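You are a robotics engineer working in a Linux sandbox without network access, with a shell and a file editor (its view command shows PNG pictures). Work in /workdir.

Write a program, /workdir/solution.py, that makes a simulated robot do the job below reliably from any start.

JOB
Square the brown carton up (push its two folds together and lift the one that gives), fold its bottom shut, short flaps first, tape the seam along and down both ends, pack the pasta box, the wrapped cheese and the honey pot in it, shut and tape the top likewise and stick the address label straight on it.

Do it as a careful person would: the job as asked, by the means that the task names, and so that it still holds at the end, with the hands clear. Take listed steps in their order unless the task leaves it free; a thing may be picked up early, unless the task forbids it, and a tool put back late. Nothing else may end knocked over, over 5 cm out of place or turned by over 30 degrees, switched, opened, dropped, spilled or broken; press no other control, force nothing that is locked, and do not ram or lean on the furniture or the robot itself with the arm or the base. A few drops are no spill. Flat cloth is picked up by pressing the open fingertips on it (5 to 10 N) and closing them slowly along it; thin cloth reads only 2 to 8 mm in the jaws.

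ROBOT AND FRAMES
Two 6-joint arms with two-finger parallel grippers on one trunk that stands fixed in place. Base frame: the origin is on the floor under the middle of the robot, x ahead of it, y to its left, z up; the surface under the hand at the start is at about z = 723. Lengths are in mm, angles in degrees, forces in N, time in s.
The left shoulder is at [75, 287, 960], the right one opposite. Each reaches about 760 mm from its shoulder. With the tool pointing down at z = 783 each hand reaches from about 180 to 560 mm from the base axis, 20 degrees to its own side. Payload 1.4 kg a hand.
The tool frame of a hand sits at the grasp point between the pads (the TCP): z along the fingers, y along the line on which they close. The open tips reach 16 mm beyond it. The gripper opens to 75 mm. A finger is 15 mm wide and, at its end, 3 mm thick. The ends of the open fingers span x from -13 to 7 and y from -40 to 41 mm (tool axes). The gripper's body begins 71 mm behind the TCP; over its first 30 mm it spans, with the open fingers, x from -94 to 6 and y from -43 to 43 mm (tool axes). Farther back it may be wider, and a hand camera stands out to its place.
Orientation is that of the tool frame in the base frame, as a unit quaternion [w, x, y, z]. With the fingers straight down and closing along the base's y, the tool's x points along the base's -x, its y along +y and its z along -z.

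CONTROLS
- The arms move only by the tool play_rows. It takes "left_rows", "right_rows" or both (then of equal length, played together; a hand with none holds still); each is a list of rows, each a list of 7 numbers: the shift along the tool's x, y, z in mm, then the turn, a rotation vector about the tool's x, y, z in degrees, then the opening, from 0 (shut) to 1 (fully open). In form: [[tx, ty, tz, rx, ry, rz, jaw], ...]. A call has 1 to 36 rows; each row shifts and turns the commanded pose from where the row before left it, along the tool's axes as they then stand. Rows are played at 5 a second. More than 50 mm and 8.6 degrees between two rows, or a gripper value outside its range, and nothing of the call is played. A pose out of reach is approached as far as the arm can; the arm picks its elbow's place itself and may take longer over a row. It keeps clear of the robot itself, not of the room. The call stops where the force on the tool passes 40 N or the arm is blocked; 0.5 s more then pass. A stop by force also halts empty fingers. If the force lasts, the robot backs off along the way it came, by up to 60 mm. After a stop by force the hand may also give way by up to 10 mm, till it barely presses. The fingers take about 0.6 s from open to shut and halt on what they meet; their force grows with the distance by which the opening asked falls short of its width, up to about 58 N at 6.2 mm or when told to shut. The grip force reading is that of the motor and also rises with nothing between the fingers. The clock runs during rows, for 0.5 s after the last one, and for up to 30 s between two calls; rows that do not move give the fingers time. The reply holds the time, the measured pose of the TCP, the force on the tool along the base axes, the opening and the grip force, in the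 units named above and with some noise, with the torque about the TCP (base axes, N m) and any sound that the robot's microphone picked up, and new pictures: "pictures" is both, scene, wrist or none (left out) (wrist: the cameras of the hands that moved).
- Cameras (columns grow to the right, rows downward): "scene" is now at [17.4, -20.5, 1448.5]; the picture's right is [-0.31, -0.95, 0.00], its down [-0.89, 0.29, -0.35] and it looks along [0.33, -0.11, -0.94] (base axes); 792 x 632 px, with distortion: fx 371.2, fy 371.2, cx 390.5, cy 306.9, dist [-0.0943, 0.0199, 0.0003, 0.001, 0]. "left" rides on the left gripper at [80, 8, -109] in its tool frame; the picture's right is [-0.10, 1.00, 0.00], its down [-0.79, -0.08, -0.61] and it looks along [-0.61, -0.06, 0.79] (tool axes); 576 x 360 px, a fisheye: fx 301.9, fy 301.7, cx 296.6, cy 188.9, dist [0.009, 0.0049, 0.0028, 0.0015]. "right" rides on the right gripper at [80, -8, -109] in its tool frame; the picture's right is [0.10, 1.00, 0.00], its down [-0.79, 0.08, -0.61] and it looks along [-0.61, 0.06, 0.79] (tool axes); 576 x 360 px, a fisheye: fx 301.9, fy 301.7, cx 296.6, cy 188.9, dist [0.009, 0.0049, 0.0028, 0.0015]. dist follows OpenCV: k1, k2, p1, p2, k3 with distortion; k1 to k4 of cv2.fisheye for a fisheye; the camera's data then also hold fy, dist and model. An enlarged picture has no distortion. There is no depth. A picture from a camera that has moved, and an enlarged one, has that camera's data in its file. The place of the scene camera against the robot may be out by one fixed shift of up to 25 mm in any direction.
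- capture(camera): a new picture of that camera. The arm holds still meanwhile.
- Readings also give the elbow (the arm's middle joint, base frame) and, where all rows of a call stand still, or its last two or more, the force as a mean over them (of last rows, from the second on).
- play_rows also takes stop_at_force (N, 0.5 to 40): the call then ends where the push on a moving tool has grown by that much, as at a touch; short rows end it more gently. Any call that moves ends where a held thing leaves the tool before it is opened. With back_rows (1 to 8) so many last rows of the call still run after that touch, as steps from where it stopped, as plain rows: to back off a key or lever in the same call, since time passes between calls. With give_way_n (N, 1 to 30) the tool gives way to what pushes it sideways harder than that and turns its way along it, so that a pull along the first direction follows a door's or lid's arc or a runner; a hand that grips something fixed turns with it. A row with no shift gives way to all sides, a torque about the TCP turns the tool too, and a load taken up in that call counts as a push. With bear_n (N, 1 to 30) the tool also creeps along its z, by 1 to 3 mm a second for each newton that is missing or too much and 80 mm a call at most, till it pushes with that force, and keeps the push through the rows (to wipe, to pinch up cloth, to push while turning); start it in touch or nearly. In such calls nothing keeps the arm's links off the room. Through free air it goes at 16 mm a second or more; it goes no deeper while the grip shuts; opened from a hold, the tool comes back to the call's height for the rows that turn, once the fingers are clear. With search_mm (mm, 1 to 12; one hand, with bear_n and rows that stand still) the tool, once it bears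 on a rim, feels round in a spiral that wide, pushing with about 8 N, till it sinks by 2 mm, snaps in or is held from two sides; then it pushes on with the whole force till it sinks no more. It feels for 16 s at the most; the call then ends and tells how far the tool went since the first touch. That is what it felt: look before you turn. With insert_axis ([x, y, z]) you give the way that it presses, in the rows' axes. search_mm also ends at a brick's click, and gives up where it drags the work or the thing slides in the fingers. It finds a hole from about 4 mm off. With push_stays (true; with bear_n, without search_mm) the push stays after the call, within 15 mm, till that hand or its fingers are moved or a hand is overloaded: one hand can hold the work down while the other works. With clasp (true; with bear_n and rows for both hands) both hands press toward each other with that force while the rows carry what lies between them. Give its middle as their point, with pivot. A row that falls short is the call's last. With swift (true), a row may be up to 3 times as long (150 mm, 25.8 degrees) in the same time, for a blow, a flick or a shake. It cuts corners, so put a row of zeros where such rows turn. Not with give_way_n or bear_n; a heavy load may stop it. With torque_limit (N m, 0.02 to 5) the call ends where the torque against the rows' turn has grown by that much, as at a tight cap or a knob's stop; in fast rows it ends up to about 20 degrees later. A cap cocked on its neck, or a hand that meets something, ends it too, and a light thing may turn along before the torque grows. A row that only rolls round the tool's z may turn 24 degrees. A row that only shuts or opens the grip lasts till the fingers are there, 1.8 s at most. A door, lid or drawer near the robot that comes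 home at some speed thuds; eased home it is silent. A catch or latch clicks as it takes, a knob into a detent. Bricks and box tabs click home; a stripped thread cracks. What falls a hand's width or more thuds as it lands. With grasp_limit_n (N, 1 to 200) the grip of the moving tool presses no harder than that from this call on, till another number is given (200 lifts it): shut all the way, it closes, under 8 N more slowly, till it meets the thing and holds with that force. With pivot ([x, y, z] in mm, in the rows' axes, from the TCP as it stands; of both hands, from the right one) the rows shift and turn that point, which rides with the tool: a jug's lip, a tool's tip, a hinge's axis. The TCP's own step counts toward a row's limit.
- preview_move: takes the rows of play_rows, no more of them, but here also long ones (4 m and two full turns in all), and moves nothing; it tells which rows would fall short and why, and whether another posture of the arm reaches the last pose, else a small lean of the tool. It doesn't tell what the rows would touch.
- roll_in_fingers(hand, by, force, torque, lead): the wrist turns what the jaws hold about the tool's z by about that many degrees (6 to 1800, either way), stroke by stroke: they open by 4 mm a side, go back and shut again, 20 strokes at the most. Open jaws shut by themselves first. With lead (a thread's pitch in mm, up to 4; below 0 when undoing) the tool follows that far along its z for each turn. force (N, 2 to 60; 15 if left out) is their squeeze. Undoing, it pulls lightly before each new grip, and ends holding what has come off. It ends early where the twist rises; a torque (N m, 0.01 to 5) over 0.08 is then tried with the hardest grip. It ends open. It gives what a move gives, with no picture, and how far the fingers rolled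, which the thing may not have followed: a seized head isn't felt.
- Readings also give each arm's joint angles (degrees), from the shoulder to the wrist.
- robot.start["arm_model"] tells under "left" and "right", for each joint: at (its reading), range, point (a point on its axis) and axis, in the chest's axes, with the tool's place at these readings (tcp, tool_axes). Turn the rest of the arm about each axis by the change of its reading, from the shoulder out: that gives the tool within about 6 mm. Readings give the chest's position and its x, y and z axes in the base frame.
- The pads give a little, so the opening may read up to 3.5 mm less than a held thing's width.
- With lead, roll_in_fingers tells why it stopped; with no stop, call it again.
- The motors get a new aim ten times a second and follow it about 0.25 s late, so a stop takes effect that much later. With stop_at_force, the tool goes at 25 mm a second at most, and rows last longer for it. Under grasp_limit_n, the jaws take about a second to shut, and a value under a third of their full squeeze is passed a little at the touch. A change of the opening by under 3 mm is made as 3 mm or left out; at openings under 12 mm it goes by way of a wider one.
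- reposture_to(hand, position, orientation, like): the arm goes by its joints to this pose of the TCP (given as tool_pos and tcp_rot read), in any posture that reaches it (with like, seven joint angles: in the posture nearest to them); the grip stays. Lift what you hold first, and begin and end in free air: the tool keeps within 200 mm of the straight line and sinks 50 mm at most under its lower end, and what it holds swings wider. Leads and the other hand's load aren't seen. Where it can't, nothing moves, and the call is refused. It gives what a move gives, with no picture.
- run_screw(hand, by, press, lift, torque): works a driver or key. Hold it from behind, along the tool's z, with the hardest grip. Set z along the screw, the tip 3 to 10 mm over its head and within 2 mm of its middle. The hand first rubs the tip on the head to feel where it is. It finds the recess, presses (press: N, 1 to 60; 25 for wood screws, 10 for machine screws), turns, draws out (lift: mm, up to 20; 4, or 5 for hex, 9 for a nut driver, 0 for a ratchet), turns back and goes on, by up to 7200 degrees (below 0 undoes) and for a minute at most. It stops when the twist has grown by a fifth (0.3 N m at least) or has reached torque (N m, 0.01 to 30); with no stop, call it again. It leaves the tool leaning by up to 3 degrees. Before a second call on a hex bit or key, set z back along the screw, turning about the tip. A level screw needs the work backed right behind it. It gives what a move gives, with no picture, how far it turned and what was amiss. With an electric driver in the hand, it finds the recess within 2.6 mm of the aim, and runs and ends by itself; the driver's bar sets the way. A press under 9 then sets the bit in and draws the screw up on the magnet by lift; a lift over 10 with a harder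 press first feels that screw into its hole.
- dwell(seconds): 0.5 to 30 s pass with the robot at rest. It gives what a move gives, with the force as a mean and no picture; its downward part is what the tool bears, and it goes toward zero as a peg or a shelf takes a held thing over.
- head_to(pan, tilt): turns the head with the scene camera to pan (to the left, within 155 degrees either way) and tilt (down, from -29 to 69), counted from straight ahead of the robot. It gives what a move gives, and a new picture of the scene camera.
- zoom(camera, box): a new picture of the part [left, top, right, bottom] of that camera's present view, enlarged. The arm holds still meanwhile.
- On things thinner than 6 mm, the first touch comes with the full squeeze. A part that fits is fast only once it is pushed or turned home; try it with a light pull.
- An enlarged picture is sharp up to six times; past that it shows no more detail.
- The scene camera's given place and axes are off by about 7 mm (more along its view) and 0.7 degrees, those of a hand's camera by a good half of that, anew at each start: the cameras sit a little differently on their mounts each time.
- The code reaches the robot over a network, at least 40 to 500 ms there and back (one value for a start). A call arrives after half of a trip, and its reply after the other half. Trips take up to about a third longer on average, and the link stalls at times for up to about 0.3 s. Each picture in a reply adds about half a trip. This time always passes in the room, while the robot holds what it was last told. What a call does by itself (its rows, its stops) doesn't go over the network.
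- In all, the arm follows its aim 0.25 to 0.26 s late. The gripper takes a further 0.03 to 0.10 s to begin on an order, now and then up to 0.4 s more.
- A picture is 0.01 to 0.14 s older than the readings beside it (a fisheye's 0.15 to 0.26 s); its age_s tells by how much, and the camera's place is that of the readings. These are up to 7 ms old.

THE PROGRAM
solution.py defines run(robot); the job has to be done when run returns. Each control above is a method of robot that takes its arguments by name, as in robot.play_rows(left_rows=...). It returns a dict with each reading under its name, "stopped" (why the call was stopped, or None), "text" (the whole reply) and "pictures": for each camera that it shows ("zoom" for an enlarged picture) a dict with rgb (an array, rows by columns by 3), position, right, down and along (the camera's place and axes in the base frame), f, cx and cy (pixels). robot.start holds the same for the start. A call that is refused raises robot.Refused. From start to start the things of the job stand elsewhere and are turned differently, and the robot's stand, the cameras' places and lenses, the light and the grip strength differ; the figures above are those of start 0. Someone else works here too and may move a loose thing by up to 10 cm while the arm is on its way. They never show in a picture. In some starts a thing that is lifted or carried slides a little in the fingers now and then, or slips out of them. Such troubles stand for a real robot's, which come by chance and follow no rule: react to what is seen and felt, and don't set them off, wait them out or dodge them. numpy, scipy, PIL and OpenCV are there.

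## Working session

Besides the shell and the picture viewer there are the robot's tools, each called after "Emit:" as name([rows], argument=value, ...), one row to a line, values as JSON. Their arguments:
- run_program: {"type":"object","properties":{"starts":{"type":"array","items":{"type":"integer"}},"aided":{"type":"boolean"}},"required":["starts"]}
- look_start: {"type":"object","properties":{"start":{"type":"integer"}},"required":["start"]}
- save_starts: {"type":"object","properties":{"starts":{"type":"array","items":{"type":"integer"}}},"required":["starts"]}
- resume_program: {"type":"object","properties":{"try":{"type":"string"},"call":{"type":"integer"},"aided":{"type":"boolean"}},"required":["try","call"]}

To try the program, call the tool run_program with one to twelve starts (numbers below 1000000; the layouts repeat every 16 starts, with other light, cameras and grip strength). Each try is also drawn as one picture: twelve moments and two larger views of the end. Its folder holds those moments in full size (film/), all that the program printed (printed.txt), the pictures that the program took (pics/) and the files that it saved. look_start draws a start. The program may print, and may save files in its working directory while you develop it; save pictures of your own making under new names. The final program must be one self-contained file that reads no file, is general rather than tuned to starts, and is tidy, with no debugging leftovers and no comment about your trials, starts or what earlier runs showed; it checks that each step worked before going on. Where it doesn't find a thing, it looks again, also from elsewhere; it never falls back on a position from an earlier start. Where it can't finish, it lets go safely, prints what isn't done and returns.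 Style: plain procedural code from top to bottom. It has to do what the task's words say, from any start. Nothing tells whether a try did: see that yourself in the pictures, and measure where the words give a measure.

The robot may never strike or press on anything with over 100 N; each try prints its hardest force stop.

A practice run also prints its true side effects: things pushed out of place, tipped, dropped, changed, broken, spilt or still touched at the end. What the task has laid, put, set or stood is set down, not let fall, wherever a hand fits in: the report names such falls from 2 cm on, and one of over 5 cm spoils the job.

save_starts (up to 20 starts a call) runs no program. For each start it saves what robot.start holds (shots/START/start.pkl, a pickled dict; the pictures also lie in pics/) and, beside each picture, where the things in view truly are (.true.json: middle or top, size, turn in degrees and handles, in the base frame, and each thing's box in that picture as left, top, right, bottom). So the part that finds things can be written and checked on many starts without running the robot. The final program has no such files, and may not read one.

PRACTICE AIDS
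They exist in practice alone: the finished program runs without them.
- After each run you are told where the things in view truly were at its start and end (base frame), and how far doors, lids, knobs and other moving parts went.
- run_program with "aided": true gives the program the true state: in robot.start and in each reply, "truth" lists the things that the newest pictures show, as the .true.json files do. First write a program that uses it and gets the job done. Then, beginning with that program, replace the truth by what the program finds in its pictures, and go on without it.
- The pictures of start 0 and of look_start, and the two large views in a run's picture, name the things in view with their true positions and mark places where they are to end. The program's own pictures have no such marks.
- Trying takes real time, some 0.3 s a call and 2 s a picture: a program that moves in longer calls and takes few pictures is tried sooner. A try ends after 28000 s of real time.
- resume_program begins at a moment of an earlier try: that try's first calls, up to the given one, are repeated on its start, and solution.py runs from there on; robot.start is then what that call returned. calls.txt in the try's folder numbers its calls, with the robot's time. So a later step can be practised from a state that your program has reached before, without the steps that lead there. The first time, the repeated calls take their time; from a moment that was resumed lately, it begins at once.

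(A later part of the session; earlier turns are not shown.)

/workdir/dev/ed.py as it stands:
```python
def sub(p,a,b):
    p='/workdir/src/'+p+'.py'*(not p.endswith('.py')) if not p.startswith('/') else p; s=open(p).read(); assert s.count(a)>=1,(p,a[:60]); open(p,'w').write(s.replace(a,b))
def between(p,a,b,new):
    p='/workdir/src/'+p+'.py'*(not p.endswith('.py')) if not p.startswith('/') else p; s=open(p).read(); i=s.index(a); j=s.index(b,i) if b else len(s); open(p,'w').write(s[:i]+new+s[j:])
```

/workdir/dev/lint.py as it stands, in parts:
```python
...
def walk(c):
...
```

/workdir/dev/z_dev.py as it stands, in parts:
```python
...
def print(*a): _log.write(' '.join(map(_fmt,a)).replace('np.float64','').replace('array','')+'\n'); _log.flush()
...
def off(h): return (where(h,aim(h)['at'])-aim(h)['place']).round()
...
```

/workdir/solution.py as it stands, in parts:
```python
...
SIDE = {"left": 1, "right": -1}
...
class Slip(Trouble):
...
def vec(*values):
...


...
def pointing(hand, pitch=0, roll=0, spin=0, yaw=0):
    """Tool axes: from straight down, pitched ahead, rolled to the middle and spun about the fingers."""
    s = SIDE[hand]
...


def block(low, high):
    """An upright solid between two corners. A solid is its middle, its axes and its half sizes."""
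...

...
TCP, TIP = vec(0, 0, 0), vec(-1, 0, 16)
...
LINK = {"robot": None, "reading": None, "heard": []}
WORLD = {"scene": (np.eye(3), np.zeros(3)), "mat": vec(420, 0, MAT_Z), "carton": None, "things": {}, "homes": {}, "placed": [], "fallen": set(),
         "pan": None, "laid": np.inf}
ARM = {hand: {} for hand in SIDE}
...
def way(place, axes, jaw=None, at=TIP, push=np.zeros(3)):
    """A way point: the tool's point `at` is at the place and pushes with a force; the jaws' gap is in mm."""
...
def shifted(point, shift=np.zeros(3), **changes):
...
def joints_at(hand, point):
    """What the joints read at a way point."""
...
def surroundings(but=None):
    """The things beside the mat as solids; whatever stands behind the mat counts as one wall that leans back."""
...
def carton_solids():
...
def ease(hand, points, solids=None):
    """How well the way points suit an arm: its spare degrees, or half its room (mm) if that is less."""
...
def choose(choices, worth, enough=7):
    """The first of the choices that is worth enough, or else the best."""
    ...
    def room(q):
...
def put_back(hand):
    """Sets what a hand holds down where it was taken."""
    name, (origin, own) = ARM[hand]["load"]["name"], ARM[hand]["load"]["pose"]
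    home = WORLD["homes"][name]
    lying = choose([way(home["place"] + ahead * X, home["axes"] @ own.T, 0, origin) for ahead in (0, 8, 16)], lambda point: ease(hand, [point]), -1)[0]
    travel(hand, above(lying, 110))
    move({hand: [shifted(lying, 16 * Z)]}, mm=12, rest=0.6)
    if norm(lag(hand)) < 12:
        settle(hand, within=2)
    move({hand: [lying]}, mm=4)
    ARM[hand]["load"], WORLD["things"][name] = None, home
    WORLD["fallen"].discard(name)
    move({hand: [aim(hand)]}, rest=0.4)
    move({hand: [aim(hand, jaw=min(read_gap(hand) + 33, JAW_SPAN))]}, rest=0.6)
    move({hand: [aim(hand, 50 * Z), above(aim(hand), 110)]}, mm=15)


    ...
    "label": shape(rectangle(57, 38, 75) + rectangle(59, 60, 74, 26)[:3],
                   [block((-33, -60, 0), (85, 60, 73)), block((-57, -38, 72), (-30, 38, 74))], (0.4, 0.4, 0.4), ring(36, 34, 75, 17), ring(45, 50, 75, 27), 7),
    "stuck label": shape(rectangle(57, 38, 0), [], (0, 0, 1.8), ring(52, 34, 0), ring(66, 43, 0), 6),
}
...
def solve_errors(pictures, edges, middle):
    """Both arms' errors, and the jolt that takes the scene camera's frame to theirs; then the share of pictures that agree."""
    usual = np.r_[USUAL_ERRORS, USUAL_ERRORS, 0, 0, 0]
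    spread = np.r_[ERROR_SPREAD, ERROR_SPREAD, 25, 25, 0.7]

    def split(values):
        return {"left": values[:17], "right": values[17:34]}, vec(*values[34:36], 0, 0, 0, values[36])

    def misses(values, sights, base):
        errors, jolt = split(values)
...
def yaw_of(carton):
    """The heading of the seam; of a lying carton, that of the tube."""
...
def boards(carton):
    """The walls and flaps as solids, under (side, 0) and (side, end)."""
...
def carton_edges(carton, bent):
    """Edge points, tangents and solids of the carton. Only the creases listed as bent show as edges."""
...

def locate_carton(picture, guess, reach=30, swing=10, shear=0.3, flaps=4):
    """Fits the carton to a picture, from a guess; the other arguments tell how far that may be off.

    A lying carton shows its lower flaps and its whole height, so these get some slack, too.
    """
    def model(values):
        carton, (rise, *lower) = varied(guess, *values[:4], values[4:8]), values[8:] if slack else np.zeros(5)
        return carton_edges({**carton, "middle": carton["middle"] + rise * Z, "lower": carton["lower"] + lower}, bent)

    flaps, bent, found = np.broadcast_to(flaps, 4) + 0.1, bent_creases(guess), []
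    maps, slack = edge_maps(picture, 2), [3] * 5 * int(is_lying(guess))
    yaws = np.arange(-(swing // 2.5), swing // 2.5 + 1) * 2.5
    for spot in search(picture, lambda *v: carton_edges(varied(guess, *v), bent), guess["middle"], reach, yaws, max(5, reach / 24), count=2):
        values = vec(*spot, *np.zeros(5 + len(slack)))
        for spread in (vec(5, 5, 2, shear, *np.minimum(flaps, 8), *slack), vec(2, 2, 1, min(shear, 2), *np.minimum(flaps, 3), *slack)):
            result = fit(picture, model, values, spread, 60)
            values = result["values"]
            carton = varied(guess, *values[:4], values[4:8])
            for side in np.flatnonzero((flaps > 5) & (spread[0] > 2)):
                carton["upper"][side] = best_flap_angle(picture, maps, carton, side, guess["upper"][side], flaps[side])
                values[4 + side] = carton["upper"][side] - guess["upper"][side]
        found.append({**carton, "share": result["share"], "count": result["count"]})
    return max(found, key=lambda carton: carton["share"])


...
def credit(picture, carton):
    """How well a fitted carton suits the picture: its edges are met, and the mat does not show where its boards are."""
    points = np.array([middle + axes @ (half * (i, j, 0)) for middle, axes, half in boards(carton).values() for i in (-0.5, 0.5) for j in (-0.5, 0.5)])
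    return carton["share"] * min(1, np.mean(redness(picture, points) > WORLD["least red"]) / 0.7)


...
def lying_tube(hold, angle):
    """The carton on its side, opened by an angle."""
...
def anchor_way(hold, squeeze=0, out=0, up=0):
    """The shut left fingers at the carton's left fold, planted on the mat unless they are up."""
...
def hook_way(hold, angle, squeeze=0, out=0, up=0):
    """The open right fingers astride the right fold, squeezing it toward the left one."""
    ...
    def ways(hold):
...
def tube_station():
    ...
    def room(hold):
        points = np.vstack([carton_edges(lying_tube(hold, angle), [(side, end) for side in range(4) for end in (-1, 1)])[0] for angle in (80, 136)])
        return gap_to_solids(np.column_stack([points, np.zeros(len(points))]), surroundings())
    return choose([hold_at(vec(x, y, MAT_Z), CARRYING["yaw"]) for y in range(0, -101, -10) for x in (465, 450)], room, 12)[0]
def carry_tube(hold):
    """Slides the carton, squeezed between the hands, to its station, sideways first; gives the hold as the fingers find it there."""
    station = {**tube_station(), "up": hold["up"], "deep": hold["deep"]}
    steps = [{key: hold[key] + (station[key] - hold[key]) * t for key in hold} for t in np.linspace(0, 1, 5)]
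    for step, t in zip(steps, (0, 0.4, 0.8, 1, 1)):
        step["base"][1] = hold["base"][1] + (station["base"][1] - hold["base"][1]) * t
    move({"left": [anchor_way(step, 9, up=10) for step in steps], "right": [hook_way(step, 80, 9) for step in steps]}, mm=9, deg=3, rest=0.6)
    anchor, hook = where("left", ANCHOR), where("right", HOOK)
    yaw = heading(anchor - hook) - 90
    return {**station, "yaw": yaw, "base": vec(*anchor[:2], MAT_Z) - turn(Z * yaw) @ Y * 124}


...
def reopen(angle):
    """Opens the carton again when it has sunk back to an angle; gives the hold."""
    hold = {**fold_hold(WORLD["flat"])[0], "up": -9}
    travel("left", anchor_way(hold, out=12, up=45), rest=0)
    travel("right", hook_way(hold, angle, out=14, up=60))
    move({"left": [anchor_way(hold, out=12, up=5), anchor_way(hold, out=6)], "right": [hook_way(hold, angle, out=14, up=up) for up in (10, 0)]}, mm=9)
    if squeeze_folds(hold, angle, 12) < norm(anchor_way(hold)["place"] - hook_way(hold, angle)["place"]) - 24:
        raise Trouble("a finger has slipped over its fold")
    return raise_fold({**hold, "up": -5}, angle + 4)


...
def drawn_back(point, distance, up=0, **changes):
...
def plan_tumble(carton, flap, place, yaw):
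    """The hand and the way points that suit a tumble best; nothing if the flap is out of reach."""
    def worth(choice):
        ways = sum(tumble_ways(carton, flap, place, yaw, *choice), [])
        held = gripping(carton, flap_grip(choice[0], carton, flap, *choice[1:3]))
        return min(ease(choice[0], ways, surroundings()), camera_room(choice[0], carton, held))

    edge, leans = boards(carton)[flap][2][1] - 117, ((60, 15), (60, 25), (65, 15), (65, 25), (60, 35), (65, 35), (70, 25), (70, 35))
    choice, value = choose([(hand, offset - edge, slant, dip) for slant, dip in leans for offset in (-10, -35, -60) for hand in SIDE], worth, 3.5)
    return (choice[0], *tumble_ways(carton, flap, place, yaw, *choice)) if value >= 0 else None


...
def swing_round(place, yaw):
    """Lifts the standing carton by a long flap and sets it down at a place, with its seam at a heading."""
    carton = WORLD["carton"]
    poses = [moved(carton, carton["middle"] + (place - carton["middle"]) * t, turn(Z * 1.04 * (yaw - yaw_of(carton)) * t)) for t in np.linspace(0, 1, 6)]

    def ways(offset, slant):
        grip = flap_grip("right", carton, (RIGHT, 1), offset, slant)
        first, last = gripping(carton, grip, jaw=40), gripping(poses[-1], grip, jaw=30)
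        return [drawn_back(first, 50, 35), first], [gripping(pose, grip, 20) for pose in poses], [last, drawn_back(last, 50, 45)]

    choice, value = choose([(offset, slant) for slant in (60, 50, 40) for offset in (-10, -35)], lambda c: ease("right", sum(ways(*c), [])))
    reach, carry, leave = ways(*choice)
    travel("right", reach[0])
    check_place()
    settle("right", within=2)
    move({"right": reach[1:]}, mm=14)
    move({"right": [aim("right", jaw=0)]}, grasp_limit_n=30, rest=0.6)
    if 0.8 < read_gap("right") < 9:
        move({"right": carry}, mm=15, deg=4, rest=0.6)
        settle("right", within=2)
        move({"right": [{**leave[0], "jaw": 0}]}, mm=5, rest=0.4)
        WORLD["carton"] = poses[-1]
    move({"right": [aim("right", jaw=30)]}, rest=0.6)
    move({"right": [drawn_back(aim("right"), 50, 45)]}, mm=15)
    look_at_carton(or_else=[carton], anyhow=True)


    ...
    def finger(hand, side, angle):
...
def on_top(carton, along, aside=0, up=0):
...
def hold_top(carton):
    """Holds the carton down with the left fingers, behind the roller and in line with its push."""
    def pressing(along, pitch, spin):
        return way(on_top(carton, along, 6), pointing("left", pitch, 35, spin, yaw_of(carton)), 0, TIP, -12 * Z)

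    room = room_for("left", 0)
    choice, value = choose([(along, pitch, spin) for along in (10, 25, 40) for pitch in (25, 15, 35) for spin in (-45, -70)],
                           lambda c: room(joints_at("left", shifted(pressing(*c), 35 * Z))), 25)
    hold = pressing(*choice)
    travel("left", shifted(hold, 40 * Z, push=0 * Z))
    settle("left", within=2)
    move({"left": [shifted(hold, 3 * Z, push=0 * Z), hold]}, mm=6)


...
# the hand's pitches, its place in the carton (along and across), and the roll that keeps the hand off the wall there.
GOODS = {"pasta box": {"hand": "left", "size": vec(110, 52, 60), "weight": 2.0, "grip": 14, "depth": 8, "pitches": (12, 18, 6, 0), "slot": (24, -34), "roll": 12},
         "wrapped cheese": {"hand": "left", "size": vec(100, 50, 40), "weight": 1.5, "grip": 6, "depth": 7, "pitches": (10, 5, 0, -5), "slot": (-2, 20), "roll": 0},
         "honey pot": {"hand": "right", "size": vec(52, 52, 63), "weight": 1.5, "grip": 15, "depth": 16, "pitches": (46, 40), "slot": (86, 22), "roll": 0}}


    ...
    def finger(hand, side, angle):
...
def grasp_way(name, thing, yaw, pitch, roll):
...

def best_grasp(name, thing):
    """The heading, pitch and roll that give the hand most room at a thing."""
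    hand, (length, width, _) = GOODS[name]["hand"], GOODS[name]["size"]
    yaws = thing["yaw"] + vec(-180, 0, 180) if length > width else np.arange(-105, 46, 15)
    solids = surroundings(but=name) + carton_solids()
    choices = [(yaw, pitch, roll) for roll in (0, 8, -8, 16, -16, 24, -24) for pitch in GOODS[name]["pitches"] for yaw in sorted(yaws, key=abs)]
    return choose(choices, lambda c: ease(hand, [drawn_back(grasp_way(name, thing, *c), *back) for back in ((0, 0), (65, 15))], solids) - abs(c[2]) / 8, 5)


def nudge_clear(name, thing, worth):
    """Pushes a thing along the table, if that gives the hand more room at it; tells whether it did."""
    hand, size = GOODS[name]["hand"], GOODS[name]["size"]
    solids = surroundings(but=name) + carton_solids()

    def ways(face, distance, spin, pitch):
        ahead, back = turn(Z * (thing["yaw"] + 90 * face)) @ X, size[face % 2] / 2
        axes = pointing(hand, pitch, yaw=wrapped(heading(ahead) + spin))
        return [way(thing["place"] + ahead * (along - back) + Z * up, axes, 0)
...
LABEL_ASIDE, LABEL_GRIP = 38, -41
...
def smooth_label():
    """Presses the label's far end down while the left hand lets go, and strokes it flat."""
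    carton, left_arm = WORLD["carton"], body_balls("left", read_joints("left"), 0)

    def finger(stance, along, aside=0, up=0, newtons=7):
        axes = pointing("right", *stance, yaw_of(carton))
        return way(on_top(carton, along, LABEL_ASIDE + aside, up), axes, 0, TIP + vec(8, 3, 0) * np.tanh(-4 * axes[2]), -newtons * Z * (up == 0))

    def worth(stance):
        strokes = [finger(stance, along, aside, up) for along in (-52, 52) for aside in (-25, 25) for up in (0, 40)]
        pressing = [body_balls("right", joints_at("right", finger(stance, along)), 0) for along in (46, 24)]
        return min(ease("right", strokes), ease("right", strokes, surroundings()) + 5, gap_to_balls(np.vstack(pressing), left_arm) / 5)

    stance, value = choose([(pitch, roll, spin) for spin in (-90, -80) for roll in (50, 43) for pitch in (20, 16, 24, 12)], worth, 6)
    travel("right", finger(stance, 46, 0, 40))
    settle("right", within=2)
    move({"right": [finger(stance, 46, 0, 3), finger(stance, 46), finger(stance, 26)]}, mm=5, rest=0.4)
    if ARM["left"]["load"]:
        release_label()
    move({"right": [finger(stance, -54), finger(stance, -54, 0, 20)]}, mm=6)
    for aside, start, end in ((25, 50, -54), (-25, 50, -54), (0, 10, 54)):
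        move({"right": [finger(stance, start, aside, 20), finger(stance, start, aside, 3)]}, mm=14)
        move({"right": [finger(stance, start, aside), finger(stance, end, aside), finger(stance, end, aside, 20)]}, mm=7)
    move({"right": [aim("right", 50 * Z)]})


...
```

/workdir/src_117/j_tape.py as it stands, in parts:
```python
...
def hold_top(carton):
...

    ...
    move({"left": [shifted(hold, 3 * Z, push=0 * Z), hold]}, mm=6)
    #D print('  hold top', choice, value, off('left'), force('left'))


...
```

```bash
cd /workdir && python3 - <<'E'
exec(open('dev/ed.py').read())
sub('b_motion','''"carton": None, "things": {}, "homes": {}, "placed": [], "fallen": set(),
         "pan": None, "laid": np.inf}''','''"carton": None, "things": {}, "homes": {},
         "placed": [], "fallen": set(), "pan": None, "laid": np.inf}''')
sub('b_motion','''    lying = choose([way(home["place"] + ahead * X, home["axes"] @ own.T, 0, origin) for ahead in (0, 8, 16)], lambda point: ease(hand, [point]), -1)[0]
''','''    spots = [way(home["place"] + ahead * X, home["axes"] @ own.T, 0, origin) for ahead in (0, 8, 16)]
    lying = choose(spots, lambda point: ease(hand, [point]), -1)[0]
''')
sub('c_seeing','''block((-57, -38, 72), (-30, 38, 74))], (0.4, 0.4, 0.4), ring''','''block((-57, -38, 72), (-30, 38, 74))],
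                   (0.4, 0.4, 0.4), ring''')
sub('e_carton','''    yaws = np.arange(-(swing // 2.5), swing // 2.5 + 1) * 2.5
''','''    yaws, step = np.arange(-(swing // 2.5), swing // 2.5 + 1) * 2.5, max(5, reach / 24)
''')
sub('e_carton','yaws, max(5, reach / 24), count=2)','yaws, step, count=2)')
sub('f_look','''for middle, axes, half in boards(carton).values() for i in (-0.5, 0.5) for j in (-0.5, 0.5)])''','''for middle, axes, half in boards(carton).values()
                       for i in (-0.5, 0.5) for j in (-0.5, 0.5)])''')
sub('g_square','''        points = np.vstack([carton_edges(lying_tube(hold, angle), [(side, end) for side in range(4) for end in (-1, 1)])[0] for angle in (80, 136)])
''','''        creases = list(itertools.product(range(4), (-1, 1)))
        points = np.vstack([carton_edges(lying_tube(hold, angle), creases)[0] for angle in (80, 136)])
''')
sub('g_square','''for step in steps], "right": [hook_way(step, 80, 9)''','''for step in steps],
          "right": [hook_way(step, 80, 9)''')
sub('g_square','''anchor_way(hold, out=6)], "right":''','''anchor_way(hold, out=6)],
          "right":''')
sub('h_turn','''    choice, value = choose([(hand, offset - edge, slant, dip) for slant, dip in leans for offset in (-10, -35, -60) for hand in SIDE], worth, 3.5)
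''','''    choices = [(hand, offset - edge, slant, dip) for slant, dip in leans for offset in (-10, -35, -60) for hand in SIDE]
    choice, value = choose(choices, worth, 3.5)
''')
sub('h_turn','''- yaw_of(carton)) * t)) for t in np.linspace(0, 1, 6)]''','''- yaw_of(carton)) * t))
             for t in np.linspace(0, 1, 6)]''')
sub('h_turn','''    choice, value = choose([(offset, slant) for slant in (60, 50, 40) for offset in (-10, -35)], lambda c: ease("right", sum(ways(*c), [])))
''','''    choice = choose([(offset, slant) for slant in (60, 50, 40) for offset in (-10, -35)], lambda c: ease("right", sum(ways(*c), [])))[0]
''')
sub('l_pack','''"depth": 8, "pitches"''','''"depth": 8,
                       "pitches"''')
sub('l_pack','''"depth": 7, "pitches"''','''"depth": 7,
                            "pitches"''')
sub('l_pack','''"depth": 16, "pitches"''','''"depth": 16,
                       "pitches"''')
between('l_pack','def best_grasp','def nudge_clear','''def best_grasp(name, thing):
    """The heading, pitch and roll that give the hand most room at a thing."""
    def worth(choice):
        grasp = grasp_way(name, thing, *choice)
        return ease(GOODS[name]["hand"], [grasp, drawn_back(grasp, 65, 15)], solids) - abs(choice[2]) / 8

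    (length, width, _), solids = GOODS[name]["size"], surroundings(but=name) + carton_solids()
    yaws = sorted(thing["yaw"] + vec(-180, 0, 180) if length > width else np.arange(-105, 46, 15), key=abs)
    rolls = (0, 8, -8, 16, -16, 24, -24)
    return choose([(yaw, pitch, roll) for roll in rolls for pitch in GOODS[name]["pitches"] for yaw in yaws], worth, 5)


''')
sub('n_label','''    def finger(stance, along, aside=0, up=0, newtons=7):
        axes = pointing("right", *stance, yaw_of(carton))
        return way(on_top(carton, along, LABEL_ASIDE + aside, up), axes, 0, TIP + vec(8, 3, 0) * np.tanh(-4 * axes[2]), -newtons * Z * (up == 0))
''','''    def finger(stance, along, aside=0, up=0):
        axes = pointing("right", *stance, yaw_of(carton))
        corner = TIP + vec(8, 3, 0) * np.tanh(-4 * axes[2])
        return way(on_top(carton, along, LABEL_ASIDE + aside, up), axes, 0, corner, -7 * Z * (up == 0))
''')
sub('n_label','''    stance, value = choose([(pitch, roll, spin) for spin in (-90, -80) for roll in (50, 43) for pitch in (20, 16, 24, 12)], worth, 6)
    #D print('  stance', stance, value)''','''    stance = choose([(pitch, roll, spin) for spin in (-90, -80) for roll in (50, 43) for pitch in (20, 16, 24, 12)], worth, 6)[0]
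    #D print('  stance', stance, worth(stance))''')
sub('j_tape','''    choice, value = choose([(along, pitch, spin) for along in (10, 25, 40) for pitch in (25, 15, 35) for spin in (-45, -70)],
                           lambda c: room(joints_at("left", shifted(pressing(*c), 35 * Z))), 25)
''','''    choice = choose([(along, pitch, spin) for along in (10, 25, 40) for pitch in (25, 15, 35) for spin in (-45, -70)],
                    lambda c: room(joints_at("left", shifted(pressing(*c), 35 * Z))), 25)[0]
''')
sub('j_tape',"choice, value, off('left')","choice, off('left')")
sub('d_calibrate',"then the share of pictures that agree.","then the fewest agreeing pictures of a hand.")
E
python3 dev/mk.py final; awk 'length>140' solution.py; python3 - <<'E'
import ast,sys
t=ast.parse(open('/workdir/solution.py').read())
for f in ast.walk(t):
    if isinstance(f,ast.FunctionDef):
        st={n.id for n in ast.walk(f) if isinstance(n,ast.Name) and isinstance(n.ctx,ast.Store)}|{a.arg for a in f.args.args}
        ld={n.id for n in ast.walk(f) if isinstance(n,ast.Name) and isinstance(n.ctx,ast.Load)}
        u=st-ld-{'_'}
        if u: print(f.name,u)
E
diff solution_117.py solution.py | grep -c '^[<>]'
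```

```text
69
```

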